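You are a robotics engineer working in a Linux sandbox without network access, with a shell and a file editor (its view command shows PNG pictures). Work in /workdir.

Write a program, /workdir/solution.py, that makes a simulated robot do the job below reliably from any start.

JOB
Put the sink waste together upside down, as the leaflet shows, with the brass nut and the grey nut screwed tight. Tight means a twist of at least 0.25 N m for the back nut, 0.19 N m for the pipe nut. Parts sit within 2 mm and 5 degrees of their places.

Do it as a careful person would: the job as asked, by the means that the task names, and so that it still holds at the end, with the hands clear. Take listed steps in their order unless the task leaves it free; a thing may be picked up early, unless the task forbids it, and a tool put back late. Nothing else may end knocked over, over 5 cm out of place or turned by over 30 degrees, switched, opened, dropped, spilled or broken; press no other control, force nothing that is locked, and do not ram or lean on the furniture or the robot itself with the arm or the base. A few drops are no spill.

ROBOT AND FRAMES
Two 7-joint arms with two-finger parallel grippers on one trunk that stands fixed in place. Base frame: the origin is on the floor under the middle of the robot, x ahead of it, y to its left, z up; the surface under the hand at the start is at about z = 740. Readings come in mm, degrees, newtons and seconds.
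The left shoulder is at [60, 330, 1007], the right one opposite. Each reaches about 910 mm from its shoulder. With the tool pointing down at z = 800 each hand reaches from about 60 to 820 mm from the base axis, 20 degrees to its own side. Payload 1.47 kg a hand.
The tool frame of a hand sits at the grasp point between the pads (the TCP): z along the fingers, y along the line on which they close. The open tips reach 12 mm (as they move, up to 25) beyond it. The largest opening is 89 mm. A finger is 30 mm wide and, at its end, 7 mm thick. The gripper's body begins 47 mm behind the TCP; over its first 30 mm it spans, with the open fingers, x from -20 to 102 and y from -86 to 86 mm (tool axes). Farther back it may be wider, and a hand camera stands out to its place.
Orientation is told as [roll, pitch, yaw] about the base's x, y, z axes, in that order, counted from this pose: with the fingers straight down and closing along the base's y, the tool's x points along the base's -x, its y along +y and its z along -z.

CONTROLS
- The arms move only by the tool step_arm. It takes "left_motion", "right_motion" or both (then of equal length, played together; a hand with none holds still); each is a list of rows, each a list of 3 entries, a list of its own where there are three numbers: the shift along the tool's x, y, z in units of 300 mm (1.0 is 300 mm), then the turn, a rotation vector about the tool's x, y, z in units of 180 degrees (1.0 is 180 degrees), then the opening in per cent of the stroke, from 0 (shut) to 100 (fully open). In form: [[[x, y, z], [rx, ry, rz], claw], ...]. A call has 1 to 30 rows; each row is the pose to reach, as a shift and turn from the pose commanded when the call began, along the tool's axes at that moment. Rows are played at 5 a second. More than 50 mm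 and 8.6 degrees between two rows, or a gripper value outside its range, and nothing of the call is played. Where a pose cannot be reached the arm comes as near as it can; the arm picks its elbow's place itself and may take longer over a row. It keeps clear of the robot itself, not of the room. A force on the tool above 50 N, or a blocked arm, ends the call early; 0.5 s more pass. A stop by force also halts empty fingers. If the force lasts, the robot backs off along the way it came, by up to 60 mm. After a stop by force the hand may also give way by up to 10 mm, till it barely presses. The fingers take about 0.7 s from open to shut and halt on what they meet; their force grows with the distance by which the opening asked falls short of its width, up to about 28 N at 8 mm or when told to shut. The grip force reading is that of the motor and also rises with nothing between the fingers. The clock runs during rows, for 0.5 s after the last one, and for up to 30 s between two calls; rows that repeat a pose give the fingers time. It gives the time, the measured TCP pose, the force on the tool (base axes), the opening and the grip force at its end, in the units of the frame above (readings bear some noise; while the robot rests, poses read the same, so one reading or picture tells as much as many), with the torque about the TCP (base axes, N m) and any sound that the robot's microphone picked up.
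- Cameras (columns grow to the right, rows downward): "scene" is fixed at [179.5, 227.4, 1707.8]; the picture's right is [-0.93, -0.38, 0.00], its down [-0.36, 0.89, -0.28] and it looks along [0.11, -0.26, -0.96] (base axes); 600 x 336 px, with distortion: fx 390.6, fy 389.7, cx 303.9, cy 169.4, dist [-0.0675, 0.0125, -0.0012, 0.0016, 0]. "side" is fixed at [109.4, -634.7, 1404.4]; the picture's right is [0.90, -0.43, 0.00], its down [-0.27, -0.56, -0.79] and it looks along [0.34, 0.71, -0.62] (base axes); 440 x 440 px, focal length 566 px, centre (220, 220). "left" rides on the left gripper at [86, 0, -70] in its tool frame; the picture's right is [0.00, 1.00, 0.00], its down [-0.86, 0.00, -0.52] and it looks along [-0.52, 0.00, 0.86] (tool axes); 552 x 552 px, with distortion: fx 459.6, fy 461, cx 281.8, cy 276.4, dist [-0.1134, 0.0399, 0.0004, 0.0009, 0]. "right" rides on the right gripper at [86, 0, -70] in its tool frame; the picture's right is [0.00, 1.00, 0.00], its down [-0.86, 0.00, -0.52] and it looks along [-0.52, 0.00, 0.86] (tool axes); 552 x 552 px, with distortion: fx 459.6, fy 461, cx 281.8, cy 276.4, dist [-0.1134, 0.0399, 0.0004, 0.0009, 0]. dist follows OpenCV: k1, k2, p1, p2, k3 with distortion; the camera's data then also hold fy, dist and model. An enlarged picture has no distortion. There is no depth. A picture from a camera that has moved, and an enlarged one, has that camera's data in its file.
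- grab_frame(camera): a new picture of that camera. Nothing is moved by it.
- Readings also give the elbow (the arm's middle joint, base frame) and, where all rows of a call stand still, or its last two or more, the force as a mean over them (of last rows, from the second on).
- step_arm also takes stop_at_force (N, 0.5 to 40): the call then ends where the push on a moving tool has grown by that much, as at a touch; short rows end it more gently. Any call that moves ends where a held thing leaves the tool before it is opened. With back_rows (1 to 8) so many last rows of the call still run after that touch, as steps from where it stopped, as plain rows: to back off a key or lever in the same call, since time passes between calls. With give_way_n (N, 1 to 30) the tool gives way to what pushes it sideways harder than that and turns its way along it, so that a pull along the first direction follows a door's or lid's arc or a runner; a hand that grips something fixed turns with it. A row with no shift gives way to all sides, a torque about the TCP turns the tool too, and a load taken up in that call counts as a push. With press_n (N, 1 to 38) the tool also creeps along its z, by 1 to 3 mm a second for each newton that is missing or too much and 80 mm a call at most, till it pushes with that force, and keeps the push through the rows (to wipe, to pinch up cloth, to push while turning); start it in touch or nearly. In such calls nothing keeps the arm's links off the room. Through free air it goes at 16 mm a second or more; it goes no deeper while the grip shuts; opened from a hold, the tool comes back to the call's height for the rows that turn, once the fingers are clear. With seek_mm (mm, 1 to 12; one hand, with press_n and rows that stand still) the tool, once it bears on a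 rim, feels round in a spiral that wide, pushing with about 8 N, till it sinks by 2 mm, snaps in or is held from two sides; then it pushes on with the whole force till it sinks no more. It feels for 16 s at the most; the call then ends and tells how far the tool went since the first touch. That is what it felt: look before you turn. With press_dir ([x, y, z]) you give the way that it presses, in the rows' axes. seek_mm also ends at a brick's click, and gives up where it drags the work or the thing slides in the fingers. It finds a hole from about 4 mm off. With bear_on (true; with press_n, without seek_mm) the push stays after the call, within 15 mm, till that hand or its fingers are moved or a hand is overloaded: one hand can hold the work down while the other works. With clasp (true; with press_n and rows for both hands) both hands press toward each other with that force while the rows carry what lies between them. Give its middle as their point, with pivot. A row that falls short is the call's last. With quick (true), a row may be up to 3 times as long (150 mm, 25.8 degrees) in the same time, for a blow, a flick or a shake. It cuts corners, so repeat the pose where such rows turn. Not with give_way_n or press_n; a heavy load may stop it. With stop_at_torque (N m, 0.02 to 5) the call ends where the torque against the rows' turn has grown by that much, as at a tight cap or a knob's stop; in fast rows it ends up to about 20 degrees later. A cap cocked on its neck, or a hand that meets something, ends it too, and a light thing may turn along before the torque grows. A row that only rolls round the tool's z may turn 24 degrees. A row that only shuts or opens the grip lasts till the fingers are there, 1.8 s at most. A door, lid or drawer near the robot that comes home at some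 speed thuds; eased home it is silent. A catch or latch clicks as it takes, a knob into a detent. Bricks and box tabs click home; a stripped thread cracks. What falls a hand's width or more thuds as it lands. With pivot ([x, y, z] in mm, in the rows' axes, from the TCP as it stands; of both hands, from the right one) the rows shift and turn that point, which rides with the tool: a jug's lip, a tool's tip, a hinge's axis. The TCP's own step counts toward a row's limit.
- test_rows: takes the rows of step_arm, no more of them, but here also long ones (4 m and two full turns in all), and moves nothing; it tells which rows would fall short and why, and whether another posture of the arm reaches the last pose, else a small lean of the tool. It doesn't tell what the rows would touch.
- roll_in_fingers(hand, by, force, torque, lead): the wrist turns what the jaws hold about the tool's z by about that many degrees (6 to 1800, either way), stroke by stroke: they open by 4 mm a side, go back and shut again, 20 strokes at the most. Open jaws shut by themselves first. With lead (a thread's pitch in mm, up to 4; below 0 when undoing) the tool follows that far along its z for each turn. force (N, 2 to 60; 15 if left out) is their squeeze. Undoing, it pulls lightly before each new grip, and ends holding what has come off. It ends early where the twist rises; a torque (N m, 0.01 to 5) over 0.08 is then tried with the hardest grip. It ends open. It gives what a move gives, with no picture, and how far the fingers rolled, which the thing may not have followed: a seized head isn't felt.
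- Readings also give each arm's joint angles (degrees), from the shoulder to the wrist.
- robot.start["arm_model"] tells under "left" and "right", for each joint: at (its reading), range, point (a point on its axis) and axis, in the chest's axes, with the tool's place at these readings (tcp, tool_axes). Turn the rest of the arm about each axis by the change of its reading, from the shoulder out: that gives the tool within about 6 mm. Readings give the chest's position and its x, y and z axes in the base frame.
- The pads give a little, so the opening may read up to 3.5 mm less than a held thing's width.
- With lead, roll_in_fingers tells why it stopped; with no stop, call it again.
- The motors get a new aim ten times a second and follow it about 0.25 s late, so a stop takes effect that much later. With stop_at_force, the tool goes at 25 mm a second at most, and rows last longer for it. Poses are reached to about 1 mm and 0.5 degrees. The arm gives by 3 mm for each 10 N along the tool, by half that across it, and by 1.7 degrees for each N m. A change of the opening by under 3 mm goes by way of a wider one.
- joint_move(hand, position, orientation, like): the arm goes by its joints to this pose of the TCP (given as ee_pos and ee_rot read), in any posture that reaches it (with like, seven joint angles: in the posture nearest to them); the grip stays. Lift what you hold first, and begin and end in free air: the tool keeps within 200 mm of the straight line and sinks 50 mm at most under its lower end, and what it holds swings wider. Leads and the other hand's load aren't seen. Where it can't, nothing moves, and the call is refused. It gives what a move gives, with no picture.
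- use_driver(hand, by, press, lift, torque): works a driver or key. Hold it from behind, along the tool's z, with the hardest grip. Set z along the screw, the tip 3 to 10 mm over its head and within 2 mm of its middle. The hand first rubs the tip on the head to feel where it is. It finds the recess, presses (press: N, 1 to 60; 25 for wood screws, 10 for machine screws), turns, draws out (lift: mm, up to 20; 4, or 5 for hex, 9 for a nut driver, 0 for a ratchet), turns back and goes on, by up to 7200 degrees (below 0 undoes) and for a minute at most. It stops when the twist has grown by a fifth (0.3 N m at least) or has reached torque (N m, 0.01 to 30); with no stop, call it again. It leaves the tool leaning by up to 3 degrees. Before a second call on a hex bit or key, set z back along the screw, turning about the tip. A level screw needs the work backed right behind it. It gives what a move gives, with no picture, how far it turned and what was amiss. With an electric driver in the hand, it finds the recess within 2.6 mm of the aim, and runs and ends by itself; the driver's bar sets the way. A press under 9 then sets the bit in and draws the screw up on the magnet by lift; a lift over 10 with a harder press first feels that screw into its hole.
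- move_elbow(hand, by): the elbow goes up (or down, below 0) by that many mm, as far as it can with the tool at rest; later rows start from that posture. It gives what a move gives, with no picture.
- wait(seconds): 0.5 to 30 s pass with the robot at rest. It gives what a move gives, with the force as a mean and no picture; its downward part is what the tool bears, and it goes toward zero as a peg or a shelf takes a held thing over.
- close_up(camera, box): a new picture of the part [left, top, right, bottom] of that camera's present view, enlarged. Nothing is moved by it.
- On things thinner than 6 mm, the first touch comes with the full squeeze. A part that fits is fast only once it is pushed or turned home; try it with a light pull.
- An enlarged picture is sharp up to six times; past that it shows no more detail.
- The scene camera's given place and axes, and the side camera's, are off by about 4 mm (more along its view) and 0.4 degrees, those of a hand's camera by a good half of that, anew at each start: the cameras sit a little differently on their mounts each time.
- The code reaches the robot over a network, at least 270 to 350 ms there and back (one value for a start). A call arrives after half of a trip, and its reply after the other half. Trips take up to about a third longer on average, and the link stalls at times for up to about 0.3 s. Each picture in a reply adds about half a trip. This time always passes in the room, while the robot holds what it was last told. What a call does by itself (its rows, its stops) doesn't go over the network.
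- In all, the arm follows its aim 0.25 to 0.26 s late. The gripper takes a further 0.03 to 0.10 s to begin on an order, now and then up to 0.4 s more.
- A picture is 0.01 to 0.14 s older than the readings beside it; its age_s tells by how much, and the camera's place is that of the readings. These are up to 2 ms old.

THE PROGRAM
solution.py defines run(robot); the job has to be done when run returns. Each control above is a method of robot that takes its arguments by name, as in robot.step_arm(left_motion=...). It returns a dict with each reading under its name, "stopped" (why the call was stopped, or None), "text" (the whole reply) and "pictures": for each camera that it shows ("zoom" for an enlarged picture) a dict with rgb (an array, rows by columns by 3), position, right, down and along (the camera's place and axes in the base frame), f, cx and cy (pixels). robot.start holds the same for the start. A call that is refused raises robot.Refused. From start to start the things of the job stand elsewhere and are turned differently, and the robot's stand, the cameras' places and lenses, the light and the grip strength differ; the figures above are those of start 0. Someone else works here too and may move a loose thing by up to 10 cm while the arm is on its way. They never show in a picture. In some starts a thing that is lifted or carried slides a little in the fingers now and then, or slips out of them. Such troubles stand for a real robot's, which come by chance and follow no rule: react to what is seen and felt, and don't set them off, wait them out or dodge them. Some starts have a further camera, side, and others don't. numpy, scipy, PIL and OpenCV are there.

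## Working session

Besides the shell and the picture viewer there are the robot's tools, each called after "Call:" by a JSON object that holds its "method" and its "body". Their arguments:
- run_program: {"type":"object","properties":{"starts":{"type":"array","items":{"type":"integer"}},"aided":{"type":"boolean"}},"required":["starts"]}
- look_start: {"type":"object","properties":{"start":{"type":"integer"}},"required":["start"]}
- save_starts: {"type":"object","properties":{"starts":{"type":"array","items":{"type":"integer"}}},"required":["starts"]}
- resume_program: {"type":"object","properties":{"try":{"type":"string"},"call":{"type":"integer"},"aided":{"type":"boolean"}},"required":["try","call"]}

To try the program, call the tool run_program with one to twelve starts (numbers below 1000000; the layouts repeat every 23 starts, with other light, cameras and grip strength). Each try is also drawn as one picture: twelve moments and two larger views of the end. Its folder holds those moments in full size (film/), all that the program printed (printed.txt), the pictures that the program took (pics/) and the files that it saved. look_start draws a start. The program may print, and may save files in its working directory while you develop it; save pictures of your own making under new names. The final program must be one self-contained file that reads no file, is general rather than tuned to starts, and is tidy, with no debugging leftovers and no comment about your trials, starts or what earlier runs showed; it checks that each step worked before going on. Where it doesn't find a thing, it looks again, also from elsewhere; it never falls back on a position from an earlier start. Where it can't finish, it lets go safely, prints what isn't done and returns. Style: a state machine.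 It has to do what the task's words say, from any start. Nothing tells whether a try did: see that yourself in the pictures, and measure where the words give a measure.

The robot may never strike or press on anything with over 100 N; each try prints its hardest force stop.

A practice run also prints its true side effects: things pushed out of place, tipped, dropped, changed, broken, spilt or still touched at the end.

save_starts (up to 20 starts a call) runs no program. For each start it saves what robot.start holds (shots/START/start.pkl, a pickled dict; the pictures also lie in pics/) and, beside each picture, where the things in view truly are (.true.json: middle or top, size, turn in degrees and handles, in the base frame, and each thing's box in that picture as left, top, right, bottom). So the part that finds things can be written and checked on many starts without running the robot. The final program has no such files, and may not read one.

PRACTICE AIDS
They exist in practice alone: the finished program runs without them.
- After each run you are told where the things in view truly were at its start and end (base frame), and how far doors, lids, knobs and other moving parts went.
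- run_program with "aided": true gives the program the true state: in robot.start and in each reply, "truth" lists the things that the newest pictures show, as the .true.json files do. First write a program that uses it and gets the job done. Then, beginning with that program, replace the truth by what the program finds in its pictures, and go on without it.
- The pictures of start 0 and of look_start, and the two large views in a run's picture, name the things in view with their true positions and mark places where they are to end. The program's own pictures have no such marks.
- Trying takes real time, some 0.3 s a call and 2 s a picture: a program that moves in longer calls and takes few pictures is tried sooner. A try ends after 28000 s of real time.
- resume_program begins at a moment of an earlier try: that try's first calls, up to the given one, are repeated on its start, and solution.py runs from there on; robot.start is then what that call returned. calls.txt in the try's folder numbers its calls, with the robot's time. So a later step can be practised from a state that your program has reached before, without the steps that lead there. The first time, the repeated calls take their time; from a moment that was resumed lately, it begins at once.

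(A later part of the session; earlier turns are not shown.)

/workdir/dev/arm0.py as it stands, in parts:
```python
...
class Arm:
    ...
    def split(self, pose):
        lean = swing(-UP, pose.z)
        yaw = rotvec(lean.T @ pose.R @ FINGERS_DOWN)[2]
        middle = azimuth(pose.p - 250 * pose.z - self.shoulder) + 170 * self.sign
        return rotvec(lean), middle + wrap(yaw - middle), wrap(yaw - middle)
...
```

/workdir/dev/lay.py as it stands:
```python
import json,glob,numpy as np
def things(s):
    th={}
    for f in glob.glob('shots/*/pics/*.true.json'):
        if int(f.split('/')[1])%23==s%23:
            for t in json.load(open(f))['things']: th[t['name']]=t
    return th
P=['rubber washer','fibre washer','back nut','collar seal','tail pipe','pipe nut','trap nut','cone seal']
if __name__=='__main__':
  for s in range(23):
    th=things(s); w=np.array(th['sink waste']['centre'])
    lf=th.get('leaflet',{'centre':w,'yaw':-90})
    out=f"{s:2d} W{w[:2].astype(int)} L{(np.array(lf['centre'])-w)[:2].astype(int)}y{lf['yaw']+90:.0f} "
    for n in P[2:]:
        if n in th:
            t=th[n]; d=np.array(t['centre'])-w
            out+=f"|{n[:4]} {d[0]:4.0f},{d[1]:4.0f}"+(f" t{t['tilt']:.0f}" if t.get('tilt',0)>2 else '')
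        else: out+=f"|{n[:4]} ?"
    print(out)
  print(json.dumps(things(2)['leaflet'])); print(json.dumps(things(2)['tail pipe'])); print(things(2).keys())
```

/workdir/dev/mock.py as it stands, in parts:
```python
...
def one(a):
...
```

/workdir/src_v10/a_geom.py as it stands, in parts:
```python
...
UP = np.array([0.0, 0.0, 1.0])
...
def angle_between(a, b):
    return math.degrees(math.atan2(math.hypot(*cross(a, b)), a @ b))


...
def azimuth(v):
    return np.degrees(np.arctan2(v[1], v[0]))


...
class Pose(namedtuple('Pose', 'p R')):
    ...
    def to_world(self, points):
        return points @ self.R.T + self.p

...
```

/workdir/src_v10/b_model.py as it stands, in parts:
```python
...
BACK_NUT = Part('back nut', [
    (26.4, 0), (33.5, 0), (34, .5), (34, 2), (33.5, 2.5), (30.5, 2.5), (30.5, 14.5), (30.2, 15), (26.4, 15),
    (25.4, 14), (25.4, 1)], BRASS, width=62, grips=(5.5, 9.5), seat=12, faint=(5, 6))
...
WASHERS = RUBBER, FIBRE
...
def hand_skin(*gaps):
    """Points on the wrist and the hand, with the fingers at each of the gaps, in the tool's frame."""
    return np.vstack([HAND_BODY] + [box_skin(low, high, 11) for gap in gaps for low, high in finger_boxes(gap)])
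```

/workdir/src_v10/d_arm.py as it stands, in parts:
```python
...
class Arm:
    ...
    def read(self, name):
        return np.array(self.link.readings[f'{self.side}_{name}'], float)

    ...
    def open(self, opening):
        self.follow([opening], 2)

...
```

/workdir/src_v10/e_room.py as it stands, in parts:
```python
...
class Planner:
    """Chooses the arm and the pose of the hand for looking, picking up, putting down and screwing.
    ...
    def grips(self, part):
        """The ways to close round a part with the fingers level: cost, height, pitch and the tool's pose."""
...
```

View /workdir/view/w.png

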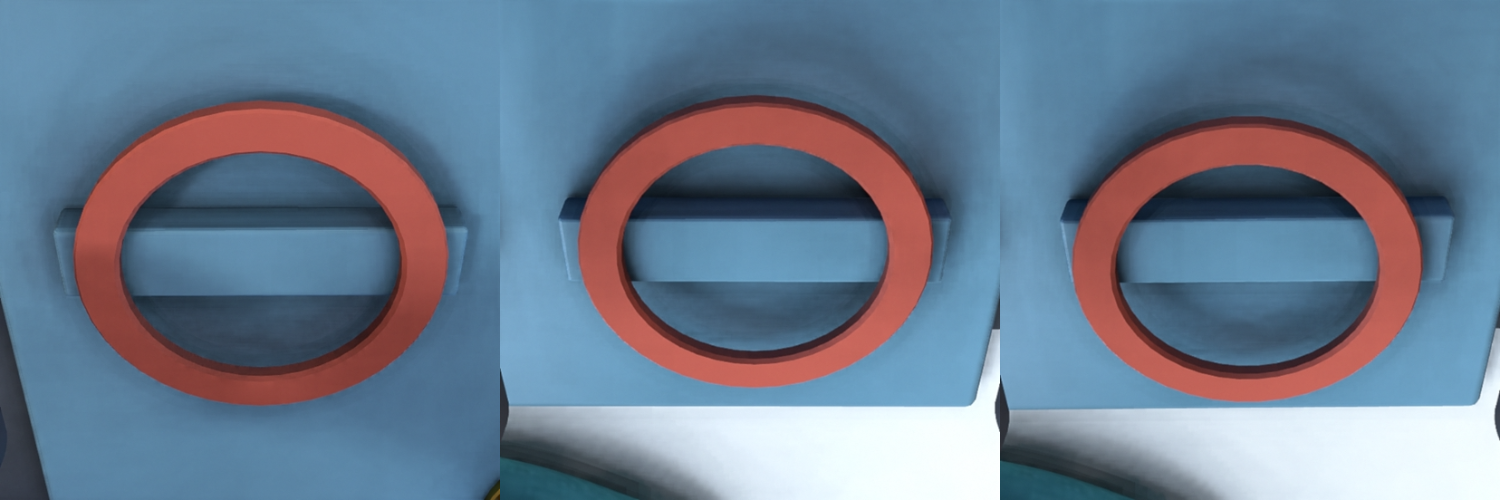

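```bash
cd /workdir && sed -n 1,60p dev/mock.py | cut -c1-200; grep -n "^def \|^class \|^if __name" dev/mock.py; tail -40 dev/mock.py | cut -c1-220; for r in 033 034 037 038 040; do echo $r $(grep -h -A3 "STATE grasp fibre" runs/${r}_*/printed.txt | grep "_force=6" | awk '{print $6}' | tr -d ']' | sort -n | tr '\n' ' '); done
```

```text
"""Kinematic mock: runs the real Job with ideal vision.  usage: mock.py [-v] [-t trouble] seeds..."""
import glob,pickle,time,sys,io,contextlib,traceback
sys.path.insert(0,'/workdir/dev')
exec(''.join(open(f).read() for f in sorted(glob.glob('/workdir/src/[a-f]_*.py'))))
np.set_printoptions(precision=1,suppress=True,linewidth=200)
from lay import things
from multiprocessing import Pool
W=None
class World:
    class Refused(Exception): pass
    def __init__(self,seed,trouble):
        self.rng=np.random.default_rng(seed); self.trouble=trouble
        self.start=pickle.load(open(f'/workdir/shots/{seed%40}/start.pkl','rb')); T=things(seed)
        self.r=dict(self.start); self.P={}; w=np.array(T['sink waste']['centre'],float)
        for part in PARTS:
            t=T[part.name]; c=np.array(t['centre'],float); tilt=t.get('tilt',0)
            ax=turn(heading(self.rng.uniform(0,360))*93)@UP if tilt>80 else turn([0,tilt*np.sign(c[0]-w[0]),0])@UP
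            for k in range(50):
                self.P[part]=part.centred(c,ax)
                if tilt<80: break
                if all(np.linalg.norm((part.points(self.P[part])-T[o.name]['centre'])[:,:2],axis=1).min()>o.radius+2 for o in PARTS if o is not part): break
                ax=turn(heading(self.rng.uniform(0,360))*93)@UP
        self.board=Block(Pose(np.r_[w[:2],748.],np.eye(3)),np.array([100.,240]))
        self.bars={p:self.P[p].p for p in (RUBBER,FIBRE)}
        lf=T.get('leaflet',{'centre':w+[272,0,100],'yaw':-90}); n=-heading(lf['yaw']+90); n=n*np.cos(np.radians(30))+UP*np.sin(np.radians(30))
        self.leaflet=Pose.along(np.array(lf['centre'],float)+18.5*n,n)
        link=Link(self); self.ch={s:Arm(link,s).chain for s in ('left','right')}
        self.hand={s:Arm(link,s).pose for s in self.ch}; self.q={s:np.array(self.r[s+'_joint angles']) for s in self.ch}
        self.gap={s:89. for s in self.ch}; self.held={s:None for s in self.ch}; self.stack=[WASTE]; self.turns={BACK_NUT:0,PIPE_NUT:0}
        self.t=0; self.warn=[]; self.events=[]; self.state=''; self.asked={s:89 for s in self.ch}
    def note(self,m):
        if m not in [w[1] for w in self.warn]: self.warn.append((self.state,m))
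    def floor(self,pts):
        r=Room(); r.poses[WASTE]=self.P[WASTE]; r.board,r.bars=self.board,self.bars; return r.floor(pts)
    def ik(self,s,pose):
        ch,q=self.ch[s],self.q[s]
        for _ in range(6):
            tool,points,axes=ch.forward(q); miss=np.r_[pose.p-tool.p,200*np.radians(rotvec(pose.R@tool.R.T))]
            if np.abs(miss).max()<1: break
            J=np.c_[np.cross(axes,tool.p-points),200*axes].T
            q=np.clip(q+np.degrees(J.T@np.linalg.solve(J@J.T+50*np.eye(6),miss)),*ch.limits.T)
        if np.abs(miss).max()>25: self.note(f'{s} falls short')
        self.q[s]=q
    def settle(self,part,pose,scatter=0):
        """where a released part comes to rest"""
        foot=self.P[WASTE].p
        if np.linalg.norm(flat(part.middle(pose)-foot))<4 and part is PARTS[len(self.stack)] and pose.z[2]>0.9 or (part in (RUBBER,FIBRE) and part is PARTS[len(self.stack)] and np.linalg.norm(flat(pos
            self.P[part]=Pose.along(foot+UP*(THREADS[part].start if part in THREADS else part.seat)); self.stack.append(part)
            if part is CONE and 'wedge' in self.trouble and self.rng.random()<0.7: self.P[part]=Pose.along(self.P[part].p+UP*2,turn([4,0,0])@UP)
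            return
        axis=pose.z
        if scatter:
            axis=turn(heading(self.rng.uniform(0,360))*93)@UP if part is PIPE else UP
            if 'flip' in self.trouble and part is not PIPE: axis=[-UP,-UP,heading(self.rng.uniform(0,360))][self.rng.integers(3 if part in (PIPE_NUT,TRAP_NUT) else 2)]
        elif abs(axis[2])>0.9: axis=UP*np.sign(axis[2])
        elif abs(axis[2])<0.2: axis=unit(flat(axis))
        else:
            a=angle_between(axis,UP); self.events.append(f'tipped {part.name} {a:.0f}')
            axis=unit(flat(axis)) if abs(a-90)<{PIPE_NUT:29,TRAP_NUT:18,PIPE:70}.get(part,12) else UP*np.sign(axis[2])
        for k in range(200):
9:class World:
147:def look(self,points=None,margin=12):
150:def visible(view,part):
154:def noisy(part,p):
157:def best_of(view,part,poses,others=(),freedom=5):
161:def refine(view,part,pose,others=(),rounds=3): return best_of(view,part,[pose])
162:def search(view,part,axes,ground,count,region=lambda p:True,possible=lambda p:True):
165:def triangulate(a,b): return np.zeros((0,3))
166:def plane_through(p,e): return W.leaflet
167:def board_round(foot,views): return Block(W.board.top.at_height(foot[2]),W.board.half)
168:def solve_mount(s): return IDENTITY,s[0][1],0
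170:def wrapstate(name):
180:def one(a):
192:if __name__=='__main__':
def noisy(part,p):
    if part in (RUBBER,FIBRE) and p.z[2]<0: p=part.centred(part.middle(p),-p.z)
    return part.centred(part.middle(p)+W.rng.normal(size=3)*0.3,p.z)
def best_of(view,part,poses,others=(),freedom=5):
    p=noisy(part,W.P[part])
    ok=visible(view,part) and any(np.linalg.norm(np.cross(part.middle(q)-part.middle(p),unit(q.p-view.eye)))<5 and np.linalg.norm(part.middle(q)-part.middle(p))<14 and angle_between(q.z,p.z)<30 for q in poses)
    return Sighting(p,0.8) if ok else Sighting(poses[0],0.1)
def refine(view,part,pose,others=(),rounds=3): return best_of(view,part,[pose])
def search(view,part,axes,ground,count,region=lambda p:True,possible=lambda p:True):
    p=noisy(part,W.P[part]); W.t+=0.5
    return [p] if visible(view,part) and min(angle_between(a,p.z) for a in axes)<15 and region(p.p) and possible(p) else []
def triangulate(a,b): return np.zeros((0,3))
def plane_through(p,e): return W.leaflet
def board_round(foot,views): return Block(W.board.top.at_height(foot[2]),W.board.half)
def solve_mount(s): return IDENTITY,s[0][1],0
LOG=[]
def wrapstate(name):
    f=getattr(Job,name)
    def g(self,*a,**k):
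        W.state=name; LOG.append(name)
        if W.t>3000: raise KeyboardInterrupt
        if VERBOSE: print(f'  STATE {name} {self.part and self.part.name} t{W.t:.0f}',self.arm and (self.arm.side,self.arm.pose.p))
        return f(self,*a,**k)
    setattr(Job,name,g)
for n in 'find_waste calibrate find_leaflet survey find_part approach grasp align insert check set_down find_stack reach_nut screw tighten shake_down shift_stack make_room check_top check_nut finish recover give_up turn_
    if hasattr(Job,n): wrapstate(n)
def one(a):
    global W
    seed,trouble=a; W=World(seed,trouble); LOG.clear(); out=io.StringIO(); t0=time.time()
    with contextlib.redirect_stdout(out):
        try: run(W)
        except KeyboardInterrupt: print('ENDLESS')
        except Exception: print(traceback.format_exc())
    ok=len(W.stack)==9 and all(abs(W.P[p].p[2]-748-p.seat)<1 for p in PARTS)
    lines=[l for l in out.getvalue().split('\n') if l and 'put together' not in l]
    return f"== {seed} L{seed%23} {'ok' if ok else 'FAIL'} t{W.t:.0f} cpu{time.time()-t0:.0f} approaches {LOG.count('approach')} setdowns {LOG.count('set_down')} {W.events or ''} {W.warn or ''}\n"+''.join('     '+l+'\n' 
args=sys.argv[1:]; VERBOSE='-v' in args; trouble=args[args.index('-t')+1] if '-t' in args else ''
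seeds=sum([list(range(int(a.split(':')[0]),int(a.split(':')[1]))) if ':' in a else [int(a)] for a in args if a[0].isdigit()],[])
if __name__=='__main__':
    for o in Pool(2).imap(one,[(s,trouble) for s in seeds]): print(o,end='',flush=True)
033 770.9 772.2 772.3 772.4 772.5 772.7 774.8 774.9 775.0 775.9 776.2
034 770.9 771.6 772.2 773.2 773.4 774.3 774.7 774.9 775.4 775.9 776.7 776.8 777.2
037 771.0 772.3 772.4 772.8 772.8 773.5 775.3 775.6 775.7 775.8 776.0 776.1
038 768.8 771.9 771.9 772.1 772.5 774.0 776.3 776.4 776.4 776.4 776.5 776.5 776.6 776.6
040 770.0 771.0 772.2 772.6 772.8 772.9 774.1 775.9 776.3 776.4 776.5 776.6 776.9
```

```bash
cd /workdir && cat > dev/p11.py <<'EOF'
import sys; seeds_=[int(a) for a in sys.argv[1:]]; sys.argv=sys.argv[:1]
src=open('/workdir/dev/mock.py').read().split("if __name__")[0]; exec(src)
_pick=Planner.pick; OUT=[]
def pick(self,arms,part):
    c=_pick(self,arms,part)
    if part in WASHERS:
        tab={}
        for cost,h,p,tool in self.grips(part):
            if p==0: tab.setdefault(h,[]).append(f"{azimuth(-tool.R[:,0]):.0f}:{cost:.1f}")
        low=c.tool.to_world(hand_skin(68))[:,2].min()-self.room.poses[part].p[2]
        OUT.append(f"{part.name} {c.arm.side} yaw {azimuth(-c.tool.R[:,0]):.0f} slant {angle_between(c.tool.z,-UP):.0f} tips {low:.1f} cost {c.cost:.1f}")
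        if len(seeds_)==1:
            for h in tab: OUT.append(f'   {h} '+' '.join(tab[h]))
    if part is BACK_NUT: raise KeyboardInterrupt
    return c
Planner.pick=pick
for s in seeds_:
    OUT.clear(); one((s,'')); print(s,('\n' if len(seeds_)==1 else ' | ').join(OUT))
EOF
export OMP_NUM_THREADS=1; python dev/p11.py 3; python dev/p11.py $(seq 0 22)
```

```text
3 rubber washer right yaw -135 slant 10 tips -4.7 cost 1.5
   -2 -0:4.4 15:5.0 30:1.9 45:0.1 60:inf 75:inf 90:inf 105:inf 120:inf 135:0.1 150:3.7 165:5.0 180:4.4 -165:5.0 -150:1.9 -135:0.1 -120:inf -105:inf -90:inf -75:inf -60:inf -45:0.1 -30:3.7 -15:5.0
   0 -0:4.5 15:4.8 30:2.6 45:1.1 60:inf 75:inf 90:inf 105:inf 120:inf 135:1.1 150:4.3 165:4.8 180:4.5 -165:4.8 -150:2.6 -135:1.1 -120:inf -105:inf -90:inf -75:inf -60:inf -45:1.1 -30:4.3 -15:4.8
   1.3 -0:4.8 15:5.1 30:3.6 45:2.1 60:4.0 75:4.2 90:4.2 105:4.2 120:4.0 135:2.1 150:4.6 165:5.1 180:4.8 -165:5.1 -150:3.6 -135:2.1 -120:4.0 -105:4.2 -90:4.2 -75:4.2 -60:4.0 -45:2.1 -30:4.6 -15:5.1
fibre washer right yaw 135 slant 0 tips -2.0 cost 0.3
   -2 -0:0.6 15:0.8 30:0.6 45:0.0 60:inf 75:inf 90:inf 105:inf 120:inf 135:0.0 150:0.6 165:0.8 180:0.6 -165:0.8 -150:0.6 -135:0.0 -120:inf -105:inf -90:inf -75:inf -60:inf -45:0.0 -30:0.6 -15:0.8
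   0 -0:1.5 15:1.8 30:1.3 45:1.0 60:inf 75:inf 90:inf 105:inf 120:inf 135:1.0 150:1.3 165:1.8 180:1.5 -165:1.8 -150:1.3 -135:1.0 -120:inf -105:inf -90:inf -75:inf -60:inf -45:1.0 -30:1.3 -15:1.8
   1.3 -0:2.5 15:2.8 30:2.3 45:2.0 60:2.8 75:2.8 90:2.8 105:2.8 120:2.8 135:2.0 150:2.3 165:2.8 180:2.5 -165:2.8 -150:2.3 -135:2.0 -120:2.8 -105:2.8 -90:2.8 -75:2.8 -60:2.8 -45:2.0 -30:2.3 -15:2.8
0 rubber washer left yaw 135 slant 10 tips -4.7 cost 1.4 | fibre washer left yaw 135 slant 10 tips -4.7 cost 1.5
1 rubber washer left yaw 45 slant 0 tips -2.0 cost 0.4 | fibre washer left yaw 45 slant 0 tips -2.0 cost 0.6
2 rubber washer left yaw 135 slant 10 tips -4.7 cost 1.3 | fibre washer left yaw 135 slant 10 tips -4.7 cost 1.4
3 rubber washer right yaw -135 slant 10 tips -4.7 cost 1.5 | fibre washer right yaw 135 slant 0 tips -2.0 cost 0.3
4 rubber washer left yaw 135 slant 10 tips -4.7 cost 1.3 | fibre washer left yaw 135 slant 10 tips -4.7 cost 1.5
5 rubber washer left yaw 135 slant 10 tips -4.7 cost 1.3 | fibre washer left yaw 135 slant 10 tips -4.7 cost 1.5
6 rubber washer left yaw 135 slant 10 tips -4.7 cost 1.1 | fibre washer right yaw -135 slant 0 tips -2.0 cost 1.7
7 rubber washer left yaw 135 slant 10 tips -4.7 cost 1.0 | fibre washer left yaw 135 slant 10 tips -4.7 cost 1.0
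8 rubber washer left yaw 135 slant 0 tips -2.0 cost 0.3 | fibre washer left yaw 135 slant 0 tips -2.0 cost 0.7
9 rubber washer left yaw 135 slant 10 tips -4.7 cost 1.3 | fibre washer left yaw 135 slant 10 tips -4.7 cost 1.5
10 rubber washer left yaw 135 slant 0 tips -2.0 cost 0.9 | fibre washer left yaw 135 slant 10 tips -4.7 cost 0.9
11 rubber washer left yaw 45 slant 0 tips -2.0 cost 1.2 | fibre washer right yaw -135 slant 0 tips -2.0 cost 1.6
12 rubber washer left yaw 135 slant 10 tips -4.7 cost 1.2 | fibre washer left yaw 135 slant 10 tips -4.7 cost 1.5
13 rubber washer left yaw 135 slant 10 tips -4.7 cost 1.4 | fibre washer left yaw 135 slant 10 tips -4.7 cost 1.5
14 rubber washer left yaw 45 slant 0 tips -2.0 cost 1.2 | fibre washer left yaw 135 slant 10 tips -4.7 cost 1.2
15 rubber washer left yaw 135 slant 10 tips -4.7 cost 1.2 | fibre washer left yaw 135 slant 10 tips -4.7 cost 1.5
16 rubber washer left yaw 45 slant 0 tips -2.0 cost 0.9 | fibre washer left yaw 135 slant 10 tips -4.7 cost 1.0
17 rubber washer left yaw 135 slant 10 tips -4.7 cost 1.9 | fibre washer right yaw -135 slant 0 tips -2.0 cost 1.7
18 rubber washer left yaw 45 slant 0 tips -2.0 cost 0.4 | fibre washer left yaw 45 slant 0 tips -2.0 cost 0.7
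19 rubber washer left yaw 135 slant 10 tips -4.7 cost 1.2 | fibre washer left yaw 135 slant 10 tips -4.7 cost 1.3
20 rubber washer left yaw 135 slant 0 tips -2.0 cost 0.3 | fibre washer left yaw 135 slant 0 tips -2.0 cost 0.7
21 rubber washer left yaw 135 slant 0 tips -2.0 cost 0.4 | fibre washer left yaw 135 slant 10 tips -4.7 cost 0.9
22 rubber washer left yaw 135 slant 10 tips -4.7 cost 1.1 | fibre washer left yaw 135 slant 10 tips -4.7 cost 1.0
```

```bash
cd /workdir && wc -l src/*.py && cat src/f_job.py
```

```text
  121 src/a_geom.py
  207 src/b_model.py
  334 src/c_vision.py
  207 src/d_arm.py
  390 src/e_room.py
  627 src/f_job.py
 1886 total


# ---------------------------------------------------------------- the job

CAMERA_DOWN = 31
MOST_SETBACKS, MOST_SETBACKS_IN_ALL = 10, 40
SEARCH_ORDER = (FIBRE, BACK_NUT, SEAL, CONE, RUBBER, TRAP_NUT, PIPE_NUT, PIPE)
CALIBRATION_VIEWS = ((20, 0, 225, 50), (65, 0, 300, -90), (110, 31, 240, 0), (155, -14, 270, 0), (200, 0, 225, -50),
                     (245, 0, 300, 90))
LIGHT_PUSH, MOST_PUSH = 13, 56


class Job:
    """The state machine. A state does its step, checks it and returns the next state, or raises Trouble."""

    def __init__(self, robot):
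        self.link = Link(robot)
        self.arms = [Arm(self.link, side) for side in ('left', 'right')]
        self.room = Room()
        self.plan = Planner(self.room)
        self.arm = None             # the arm at work; the other one is at home
        self.part = None            # the part being worked on
        self.grip = None            # the tool's pose in that part's frame, while it is held
        self.tool = None            # where the hand is to go next
        self.sweep = 0              # how far it can turn a nut from there
        self.calibrated, self.surveyed, self.tight = [], False, []
        self.setbacks = self.repeats = 0

    def run(self):
        state, in_all = self.clear_view, 0
        while state:
            try:
                state = state()
            except Trouble as trouble:
                print('Setback:', trouble)
                self.setbacks, in_all = self.setbacks + 1, in_all + 1
                self.repeats, self.plan.doubt = 0, min(self.setbacks - 0.5, 4)
                hopeful = self.setbacks <= MOST_SETBACKS and in_all <= MOST_SETBACKS_IN_ALL
                state = self.recover if hopeful else self.give_up

    def advance(self):
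        self.setbacks = self.repeats = self.plan.doubt = 0
        for arm in self.arms:
            arm.balks.clear()
        return self.choose

    def again(self, state):
        """Goes back to a state, but not for ever."""
        self.repeats += 1
        if self.repeats > 5:
            raise Trouble(f'the work on the {self.part.name} does not get on')
        return state

    # ---- shared moves

    def travel(self, arm, target, opening=None):
        """Brings the empty hand over everything to the target."""
        room, joints = self.room, arm.chain.posture(target)
        if joints is None:
            raise Trouble(f'the {arm.side} arm does not reach its place')
        if self.arm not in (None, arm):
            self.travel(self.arm, self.arm.home)
        self.arm, skin = arm, hand_skin(round(arm.gap), opening or round(arm.gap))
        far, near = arm.is_far(joints), np.linalg.norm(flat(target.p - arm.aim.p)) < 30
        start, end = self.plan.route(arm, target, skin, room.ceiling + 55 if far else
                                     room.table + 50 if near else room.ceiling + 15, far)
        way = [start, start] if start.p[2] > arm.aim.p[2] + 1 else []
        if far:
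            self.pass_through(way)
            arm.jump(end)
        way = [] if far else way + [end]
        low = np.clip(room.ceiling + 5 - target.to_world(skin)[:, 2].min(), 0, end.p[2] - target.p[2])
        if end.p[2] > target.p[2] + low + 1 or opening not in (None, arm.opening):
            way += [end, target.shifted(UP * low)]
        self.pass_through(way, opening=opening)
        self.pass_through([target] * int(low > 1), stop_at_force=10)
        arm.settle(2.5)

    def carry(self, target):
        """Brings the hand with the part that it holds to the target."""
        arm, part = self.arm, self.part
        if arm.chain.posture(target) is None:
            raise Trouble(f'the {arm.side} arm does not reach its place')
        way = self.plan.low_route(arm, target, np.vstack([hand_skin(part.width), part.points(self.grip.inverse())]))
        self.pass_through(way)
        self.pass_through([target] * int(way[-1].p[2] > target.p[2]), stop_at_force=10)
        arm.settle(2.5)

    def pass_through(self, way, step=30, **options):
        stopped = way and self.arm.move(*way, step=step, **options)
        if stopped:
            load = f'the {self.part.name}' if self.grip else 'the hand'
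            raise Trouble(f'moving {load}: {stopped.split(";")[0]}')

    def stand_over(self, point, pitch, distance):
        choice = self.plan.vantage([self.arm] if self.grip else self.arms, point, pitch, distance)
        if self.grip:
            self.carry(choice.tool)
        else:
            self.travel(choice.arm, choice.tool, FULL_GAP)

    def lower(self, target, last, force, step):
        """Goes over the target and down to it, feeling its way for the last so many mm.

        Gives how far short of the target a touch has ended that.
        """
        arm = self.arm

        def way(goal):
            aim = goal @ arm.lag
            return [aim.at_height(arm.aim.p[2]), aim]

        self.pass_through(way(target.shifted(UP * last)), step=12)
        stopped = arm.move(*way(target), step=step, stop_at_force=force)
        if not stopped and arm.pose.p[2] - target.p[2] < 2.5:
            return 0
        if not stopped:
            arm.relax()
        return arm.pose.p[2] - target.p[2]

    def surround(self, part, choice):
        """Brings the open hand round a part of the stack, after a last look at where the stack is."""
        room, anchor, planned = self.room, self.room.anchor, self.room.foot
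        self.travel(choice.arm, drawn_back(choice.tool), part.opening)
        sighting = self.see_stacked(anchor)
        if sighting.score < SEEN or np.linalg.norm(anchor.top(sighting.pose) - room.mouth) > 12:
            raise Trouble('the stack is not where it was')
        room.move_stack(sighting.pose.p)
        self.tool = choice.tool.shifted(room.foot - planned)
        if self.lower(self.tool, 35, force=6, step=5) > 2.5:
            raise Trouble(f'the hand met something over the {part.name}')

    def holds(self, part):
        return part.width - (12 if part is SEAL else 4.5) < self.arm.gap < 2 * part.radius + 3

    def let_go(self):
        self.room.note(self.part, self.arm.pose @ self.grip.inverse())
        self.grip = None
        self.arm.open(self.part.opening)

    # ---- shared looks

    def stations(self, middle, first=()):
        """Goes from one place to the next round a point, and gives a picture from above at each."""
        offsets = np.array([(-70, 170, 0), (70, 170, 0), (70, 0, 0), (-70, 0, 0), (-70, -170, 0), (70, -170, 0)])
        for point in [*first, *(middle + offsets)]:
            self.stand_over(point + self.plan.doubt * flat(self.plan.dice.uniform(-15, 15, 3)), CAMERA_DOWN, 330)
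            yield self.arm.look()

    def spot(self, view, part, axes):
        """The best sighting of a loose part in a whole picture, confirmed in an enlarged one."""
        room, others, found = self.room, self.room.others(part), best([])
        possible = partial(room.possible, part)
        for pose in search(view, part, axes, room.table + BOARD_HEIGHT, 3, room.before_leaflet, possible):
            rough = refine(view, part, pose, others, rounds=1)
            whole = rough.score > LIKELY and in_sight(view, part, rough.pose) > 0.85
            if found.score < CLEAR and whole and possible(rough.pose):
                close = self.arm.look(part.points(rough.pose))
                sighting = refine(close, part, rough.pose, others)
                if sighting.score > SEEN and possible(sighting.pose):
                    found = best([found, sighting]) if in_sight(close, part, sighting.pose, others) > 0.6 else found
        return found

    def spot_anyhow(self, view, part):
        """The same for a part that may have fallen against something, on its side or on its head."""
        rests = [PROPPED, STEEP] + [LYING] * (part not in WASHERS) + [OVERTURNED] * (part not in (*WASHERS, PIPE))
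        return best(self.spot(view, part, axes) for axes in rests)

    def see_stacked(self, part, shift=0, view=None):
        """A close look at a part of the stack, with the stack shifted from where it was.

        The part at work may hide some of it: in the hand or, if it is lost, where it would have landed.
        """
        room, pose = self.room, self.room.poses[part].shifted(shift)
        heights = np.linspace(part.seat, THREADS[part].start, 4) if part in THREADS and part not in self.tight else []
        poses = [pose] + [Pose.along(room.foot + shift + UP * height) for height in heights]
        view, found = view or self.arm.look(part.points(pose), margin=20), best([])
        hiding = view.hand @ self.grip.inverse() if self.grip else room.landing(self.part).shifted(shift)
        for aside, freedom in product([0, *ring(7, 6)], (RISING, SLIDING)):
            if found.score < CLEAR:
                others = room.stacked(part, shift=shift + aside) + [(self.part, hiding)] * (self.part not in room.poses)
                sighting = best_of(view, part, [pose.shifted(aside) for pose in poses], others, freedom)
                if sighting.pose and min(abs(sighting.pose.p[2] - pose.p[2]) for pose in poses) < 3.5:
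                    found = best([found, sighting])
        return found

    def see_landed(self, part):
        """An enlarged look for a part that has been let go over the stack."""
        room, landing = self.room, self.room.landing(part)
        rises = np.arange(0, min(room.mouth[2] - landing.p[2] + 5, 40), 5)
        return best_of(self.arm.look(part.points(landing), margin=25), part,
                       [landing.shifted(UP * rise) for rise in rises], room.stacked())

    def face_stack(self, part):
        tall = PIPE in self.room.stack + [part]
        self.stand_over(part.middle(self.room.landing(part)), 0, 230 if tall else 190)

    # ---- getting to know the table

    def clear_view(self):
        self.travel(self.arms[0], self.arms[0].home)
        self.arm = self.arms[1]
        return self.choose

    def choose(self):
        room = self.room
        loose = [part for part in room.stack if part in THREADS and part not in self.tight]
        lost = [part for part in room.missing[:1 if self.setbacks > 3 else None] if part not in room.poses]
        if WASTE not in room.poses:
            return self.find_waste
        if len(self.calibrated) < len(self.arms):
            return self.calibrate
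        if not room.leaflet:
            return self.find_leaflet
        if not self.surveyed:
            return self.survey
        if not loose + room.missing:
            return self.finish
        self.part = (lost + loose + room.missing)[0]
        return self.find_part if lost else self.reach_nut if loose else self.approach

    def find_waste(self):
        for view in self.stations(TABLE_MIDDLE, [TABLE_MIDDLE]):
            sighting = self.spot(view, WASTE, STANDING)
            if sighting.score > (CLEAR if self.setbacks < 2 else SEEN):
                self.room.note(WASTE, sighting.pose)
                return self.choose
        raise Trouble('the sink waste is not to be seen')

    def calibrate(self):
        """Finds how a hand's camera sits on its mount, from views of the waste from all round."""
        arm = next(arm for arm in self.arms[::-1] if arm not in self.calibrated)
        pose, sightings = self.room.poses[WASTE], []
        for yaw, pitch, distance, aside in CALIBRATION_VIEWS:
            for more_yaw, more_pitch in ((0, 0), (15, 0), (-15, 0), (0, -15), (0, 15)):
                axes = tool_axes((yaw + more_yaw) * arm.sign + 8 * self.plan.chance(), pitch + more_pitch)
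                tool = arm.facing(WASTE.middle(pose), axes, distance, aside)
                if arm.chain.strain(arm.chain.posture(tool)) < 5:
                    self.travel(arm, tool)
                    view = arm.look(WASTE.points(pose))
                    sighting = best_of(view, WASTE, [pose] + search(view, WASTE, STANDING, pose.p[2], 2))
                    if sighting.score > SEEN:
                        sightings.append((view.hand, WASTE.middle(sighting.pose)))
                    break
        mount, middle, miss = solve_mount(sightings) if len(sightings) > 2 else (None, None, np.inf)
        if miss > 0.8:
            del self.room.poses[WASTE]
            raise Trouble(f'the views of the waste from the {arm.side} camera do not agree')
        arm.mount = mount
        self.calibrated.append(arm)
        self.room.note(WASTE, WASTE.centred(middle, UP))
        return self.choose

    def find_leaflet(self):
        """Measures the plane of the leaflet, which stands close behind the parts."""
        foot = self.room.foot
        tools = [Pose(foot + [-10, 0, 212], tool_axes(yaw, -22)) for yaw in (-15, 0, 15)]
        choices = (self.plan.choice(arm, tool, 0) for arm in self.arms for tool in tools)
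        choice, views = feasible(self.plan.nearest(choices), 'look at the leaflet'), []
        for aside in (-55, 55):
            self.travel(choice.arm, choice.tool.shifted([0, aside, 0]))
            views.append(self.arm.look())
        points = triangulate(*views)
        points = points[(points[:, 2] > foot[2] + 22) & (np.linalg.norm(points - foot, axis=1) > 120)]
        plane = plane_through(points, views[0].eye)
        if not plane or plane.z[2] > 0.85:
            raise Trouble('the leaflet is not to be seen')
        self.room.leaflet = plane
        return self.choose

    def survey(self):
        """Finds the board and the parts; those that look less like any other come first."""
        room, views = self.room, []
        for view in self.stations(room.foot):
            views.append(view)
            for part, axes in [(part, PROPPED) for part in SEARCH_ORDER] + [(PIPE, LYING)]:
                sighting = best([]) if part in room.poses else self.spot(view, part, axes)
                if sighting.score > CLEAR:
                    room.note(part, sighting.pose)
        room.board = room.board or board_round(room.foot, views)
        if not room.board:
            raise Trouble('the board is not to be seen')
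        self.surveyed = True
        return self.choose

    def find_part(self):
        """Looks for a part that is not where it was: first near there, then all over the table."""
        part, room = self.part, self.room
        first = [np.r_[room.last_seen[part].p[:2], room.table]] if part in room.last_seen else []
        for view in self.stations(room.foot, first):
            sighting = self.spot_anyhow(view, part)
            if sighting.score > (CLEAR if self.setbacks < 3 else SEEN):
                room.note(part, sighting.pose)
                return self.choose
        room.poses, self.surveyed = dict(room.stacked()), False     # it may have been taken for another part
        raise Trouble(f'the {part.name} is not to be seen')

    def find_stack(self):
        """Looks where the stack stands now, and whether a part that was lost has fallen into its place."""
< truncated lines 308-346 >
...if changed or room.crowding(self.tool, part.gaps, [part]) > choice.cost + 3:
            return self.again(self.approach)
        return self.grasp

    def make_room(self):
        """Turns to what is in the hand's way: the stack, or a loose part that is then set down elsewhere."""
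        part, room = self.part, self.room
        points, skip = part.points(room.poses[part]), room.stack * room.is_over_stack(part)
        gaps = {other: other.distance(pose, points) for other, pose in room.others(part, *skip)}
        near = [other for other in gaps if gaps[other] < 40]
        if self.repeats > 3 or not near:
            del room.poses[part]
            raise Trouble(f'there is no way to take the {part.name}')
        nearest = min(near, key=lambda other: gaps[other] + 15 * (other in room.stack) + 10 * self.plan.chance())
        if nearest in room.stack:
            return self.again(self.shift_stack)
        self.part = nearest
        return self.again(self.approach)

    def shift_stack(self):
        """Slides the stack a little away from the part."""
        room, handle = self.room, self.room.handle
        hold = feasible(self.plan.pick(self.arms, handle), 'take the stack')
        arm, shift = hold.arm, self.plan.retreat(self.part, hold).tool.p - hold.tool.p
        self.surround(handle, hold)
        arm.follow([0])
        start = arm.pose
        if self.holds(handle):
            arm.move(arm.aim.shifted(shift), step=5, stop_at_force=15)
        room.move_stack(room.foot + arm.pose.p - start.p)
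        arm.open(handle.opening)
        return self.find_stack

    def grasp(self):
        arm, part = self.arm, self.part
        short = self.lower(self.tool, arm.pose.p[2] - self.tool.p[2] - 14, force=6, step=5)
        if short > 2.5:
            raise Trouble(f'the hand met something over the {part.name}')
        arm.follow([arm.aim.shifted(UP * 0.8 * bool(short)), 0])
        if not self.holds(part):
            raise Trouble(f'the fingers did not close on the {part.name}')
        self.grip = self.room.poses.pop(part).inverse() @ arm.pose
        return self.align

    def align(self):
        """Holds the part over the stack and measures the two against each other in one picture."""
        arm, part, room, anchor = self.arm, self.part, self.room, self.room.anchor
        fittings = self.plan.fittings(arm, part, self.grip)
        if not fittings or part is not room.missing[0]:
            return self.set_down
        self.carry(self.plan.hover(self.plan.nearest(fittings), part, self.grip))
        expected = arm.pose @ self.grip.inverse()
        view = arm.look(np.vstack([part.points(expected), anchor.points(room.poses[anchor])]), margin=8)
        held = self.see_held(view, expected)
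        self.grip = held.inverse() @ view.hand
        sighting = self.see_stacked(anchor, view=view)
        if sighting.score < SEEN:
            raise Trouble('the stack is not where it was')
        shift = anchor.top(sighting.pose) - room.mouth
        room.move_stack(room.mouth + shift)
        if max(np.linalg.norm(shift), np.linalg.norm(held.p - expected.p), angle_between(held.z, UP)) > 5:
            return self.again(self.align)
        self.tool = Pose(room.mouth + UP * shift[2], swing(held.z, UP) @ held.R) @ self.grip
        return self.insert

    def see_held(self, view, expected):
        """The pose of the part in the fingers, where it may have slid or swung, or be the wrong way up."""
        part = self.part
        sighting = refine(view, part, expected)
        if sighting.score < CLEAR:
            touch = view.hand.to_world(UP * (tip_reach(part.width) - 5))
            poses = [expected.turned(view.hand.R[:, 1] * angle, touch).shifted(view.hand.R @ [x, 0, z])
                     for angle in (0, -14, 14, -28, 28) for x in (-7, 0, 7) for z in (-6, 0, 6, 12)]
            poses += [part.centred(part.middle(expected), -expected.z)] * (part not in WASHERS)
            sighting = best([sighting, best_of(view, part, poses)])
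        if sighting.score < SEEN:
            raise Trouble(f'the {part.name} is not to be seen in the fingers')
        if part is PIPE:
            unswung = best_of(view, part, [expected], freedom=RISING)
            sighting = unswung if unswung.score > sighting.score - 0.05 else sighting
        return Pose(sighting.pose.p, swing(expected.z, sighting.pose.z) @ expected.R)

    def insert(self):
        """Lowers the part to where it is let go; if it meets a rim, feels round for the way in."""
        arm, part, room = self.arm, self.part, self.room
        least, most = part.drop
        depth = room.mouth[2] - room.landing(part).p[2]
        lift = min(self.plan.lift(part, self.grip), most) if least else -2
        target, allowed = self.tool.shifted(UP * (lift - depth)), 8 if least else most + 0.5 - lift
        force = 7 if least else 12
        short = self.lower(target, depth - lift + 4, force, step=2.5)
        if short > allowed and self.holds(part):
            short = self.lower(arm.pose.shifted(-UP * short), short + 1, force, step=2.5)
        if short > allowed and self.holds(part):
            arm.seek()
        if not self.holds(part):
            raise Trouble(f'the {part.name} has left the fingers')
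        if arm.pose.p[2] - target.p[2] > allowed:
            raise Trouble(f'the {part.name} sticks on its way down')
        room.move_stack(room.foot + arm.pose.p - target.p)
        self.let_go()
        return self.check

    def check(self):
        """Looks whether the part has come down to its place."""
        part, room = self.part, self.room
        self.face_stack(part)
        if part in room.stack:
            return self.check_nut
        sighting, landing = self.see_landed(part), room.landing(part)
        if sighting.score < SEEN:
            if room.is_over_stack(part):
                del room.poses[part]
                raise Trouble(f'the {part.name} is not on the stack')
            return self.choose
        off = part.middle(sighting.pose) - part.middle(landing)
        askew = angle_between(sighting.pose.z, UP) > (2.5 if part is CONE else 6)
        if askew or np.linalg.norm(flat(off)) > 5 or abs(off[2]) > 3:
            room.note(part, sighting.pose)
            wedged = part is CONE and np.linalg.norm(off) < (18 if self.repeats < 3 else 13)
            return self.again(self.shake_down if wedged else self.approach)
        room.poses[part] = landing
        room.stack.append(part)
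        room.move_stack(part.middle(sighting.pose))
        return self.advance()

    def shake_down(self):
        """Lifts the trap nut a little and lowers it again, which rights a cone seal that is wedged inside."""
        self.surround(TRAP_NUT, feasible(self.plan.pick(self.arms, TRAP_NUT), 'take the trap nut'))
        low = self.arm.aim
        self.arm.follow([0, *(low.shifted(UP * rise) for rise in (2, 4, 6, 6, 4, 2, 0, -1, -1)), TRAP_NUT.opening])
        return self.check

    def set_down(self):
        """Puts the held part on the board, to take it anew. One that was on its head is tipped over by that."""
        choice = self.plan.free_spot(self.arms, self.arm, self.part, self.grip)
        self.carry(choice.tool.shifted(UP * HOVER))
        self.lower(choice.tool.shifted(-UP), 12, force=5, step=3)
        self.let_go()
        del self.room.poses[self.part]
        return self.again(self.check_top if self.setbacks else self.choose)

    def check_top(self):
        """Looks whether the part on top of the stack, if nothing holds it as yet, has been knocked off."""
        room, top = self.room, self.room.stack[-1]
        if top not in (room.marker, *self.tight):
            self.face_stack(top)
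            if self.see_stacked(top).score < SEEN < self.see_stacked(room.marker).score:
                del room.poses[room.stack.pop()]
        return self.choose

    # ---- screwing a nut on

    def reach_nut(self):
        """Closes the hand on the nut, at the start of a stroke."""
        choice, self.sweep = self.plan.stroke(self.arms, self.part)
        self.surround(self.part, choice)
        self.take_nut([])
        return self.screw

    def arc(self, pose, first, last, step):
        """The hand's poses on its way clockwise round the stack, from one angle to another."""
        angles = np.linspace(first, last, int(abs(last - first) / step) + 2)[1:]
        return [pose.turned(-UP * angle, self.room.foot) for angle in angles]

    def turned(self):
        """How far the hand has turned clockwise since the start of the stroke."""
        return (azimuth(self.tool.R[:, 1]) - azimuth(self.arm.pose.R[:, 1]) + 30) % 360 - 30

    def take_nut(self, way):
        """At the end of the way, grips the nut with a light push that keeps the waste from turning along."""
        if self.arm.follow([*way, 0, self.arm.pushing(self.tool, LIGHT_PUSH)], quick=True) or not self.holds(self.part):
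            raise Trouble(f'the fingers did not close on the {self.part.name}')

    def turn_nut(self, angle, step, push, torque):
        """Turns the hand clockwise while it pushes down; tells whether the twist grew to that torque."""
        poses = [self.arm.pushing(pose, push) for pose in self.arc(self.tool, 0, angle, step)]
        return 'torque' in self.arm.follow(poses, 0, stop_at_torque=torque)

    def swing_back(self):
        """Lets go of the nut, notes how far it has gone down, and takes it anew at the start of the stroke."""
        arm, nut, room, turned = self.arm, self.part, self.room, self.turned()
        sunk = UP * min(THREADS[nut].lead * turned / 360, room.poses[nut].p[2] - room.foot[2] - nut.seat)
        room.poses[nut], self.tool = room.poses[nut].shifted(-sunk), self.tool.shifted(-sunk)
        end = self.tool.turned(-UP * turned, room.foot).at_height(arm.pose.p[2])
        self.take_nut([end, end, nut.opening, *self.arc(self.tool, turned, 0, 16), self.tool, self.tool])

    def screw(self):
        """Runs the nut down, stroke by stroke, until the wrist has felt its seat twice running."""
        nut, room, stops = self.part, self.room, []
        turns = (room.poses[nut].p[2] - room.foot[2] - nut.seat) / THREADS[nut].lead + 1.5
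        while stops[-2:] != [True, True] and stops.count(False) * self.sweep < turns * 360:
            stops.append(self.turn_nut(self.sweep, 8.3, LIGHT_PUSH, 0.1))
            self.swing_back()
        return self.tighten

    def tread(self):
        """Sets the fingertips on top of the pipe nut, as they would slide down its sides.

        They stand beside the pipe and a little short of its middle, which keeps the palm off the pipe's end.
        """
        arm, axes, gap = self.arm, self.tool.R, PIPE.width + 5
        top = self.room.foot + UP * (PIPE_NUT.seat + PIPE_NUT.height) - 5 * unit(flat(self.tool.z))
        top = Pose(top - axes @ [-15, 0, tip_reach(gap)], axes)
        arm.follow([self.tool, self.tool, PIPE_NUT.opening, top.shifted(UP * 9), top.shifted(UP * 9), gap], 2)
        arm.settle(1)
        if not 2 < self.lower(top.shifted(-UP * 5), 10, force=5, step=2) < 9:
            raise Trouble('the fingertips do not land on the pipe nut')
        self.tool = top.at_height(arm.pose.p[2])

    def bear_down(self):
        """Presses the stack on the board, so that the waste does not turn along. Gives the push that this takes."""
        arm, wanted = self.arm, THREADS[self.part].press
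        push = 0.85 * wanted
        for _ in range(4):
            self.pass_through([arm.pushing(self.tool, push)], step=8, rest=3)
            sunk, felt = self.tool.p[2] - arm.pose.p[2], arm.read('mean force')[2]
            self.tool, push = self.tool.shifted(-UP * sunk), push - sunk / YIELD_DOWN
            if abs(felt - wanted) < 2 or push > MOST_PUSH - 2:
                break
            push = min(push * wanted / max(felt, 0.7 * wanted), MOST_PUSH)
        return push

    def twist(self, angle, factor):
        """Turns the pressed nut slowly, and tells whether it stood so many times its twist."""
        torque = factor * THREADS[self.part].twist
        stood = self.turn_nut(angle, 3, self.bear_down(), torque) or self.arm.read('wrist_torque')[2] > torque + 0.05
        self.tool = self.tool.turned(-UP * self.turned(), self.room.foot)
        self.arm.move(self.tool, step=10)
        return stood

    def tighten(self):
        """Turns the nut hard, and then tries whether it stands its twist."""
        if self.part is PIPE_NUT:
            self.tread()
        self.twist(min(self.sweep - 15, 30), 2)
        if self.twist(15, 1.25):
            self.tight.append(self.part)
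        self.arm.move(self.tool, self.tool.shifted(UP * 3), opening=self.part.opening)
        return self.check

    def check_nut(self):
        """Looks how far down its thread the nut is."""
        nut, room, tight = self.part, self.room, self.part in self.tight
        self.tight = [other for other in self.tight if other is not nut]
        sighting = self.see_stacked(nut)
        if sighting.score < SEEN:
            raise Trouble(f'the {nut.name} is not to be seen on the stack')
        room.move_stack(sighting.pose.p)
        height = np.clip(sighting.pose.p[2] - room.foot[2], nut.seat, THREADS[nut].start)
        if tight and height < nut.seat + 4:
            room.poses[nut] = Pose.along(room.foot + UP * nut.seat)
            self.tight.append(nut)
            return self.advance()
        room.poses[nut] = Pose.along(room.foot + UP * height)
        return self.again(self.reach_nut)

    # ---- the end, and troubles

    def finish(self):
        self.travel(self.arm, self.arm.home)
        print('The sink waste is put together, and both nuts are tight.')

    def recover(self):
        """Sees what the hand still holds, and goes on from what is then the case."""
        arm = self.arm
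        if self.grip and not self.holds(self.part):
            self.room.last_seen[self.part], self.grip = arm.pose @ self.grip.inverse(), None
        if arm.opening == 0 and not self.grip:
            arm.open(self.part.opening)
        if not (self.room.board and self.room.missing):
            return self.choose
        return self.find_stack if self.setbacks % 3 else self.set_down if self.grip else self.check_top

    def give_up(self):
        """Sets down what the hand holds, takes the hand away and tells what is left to do."""
        try:
            self.repeats = 0
            if self.recover() and self.grip:
                self.set_down()
            self.travel(self.arm, self.arm.home)
        except Trouble as trouble:
            print('Setback:', trouble)
        undone = [f'the {part.name} is not on' for part in self.room.missing]
        undone += [f'the {nut.name} is not tight' for nut in THREADS if nut not in self.tight]
        print('Not done:', '; '.join(undone or ['the hand is not parked']))


def run(robot):
    Job(robot).run()
```

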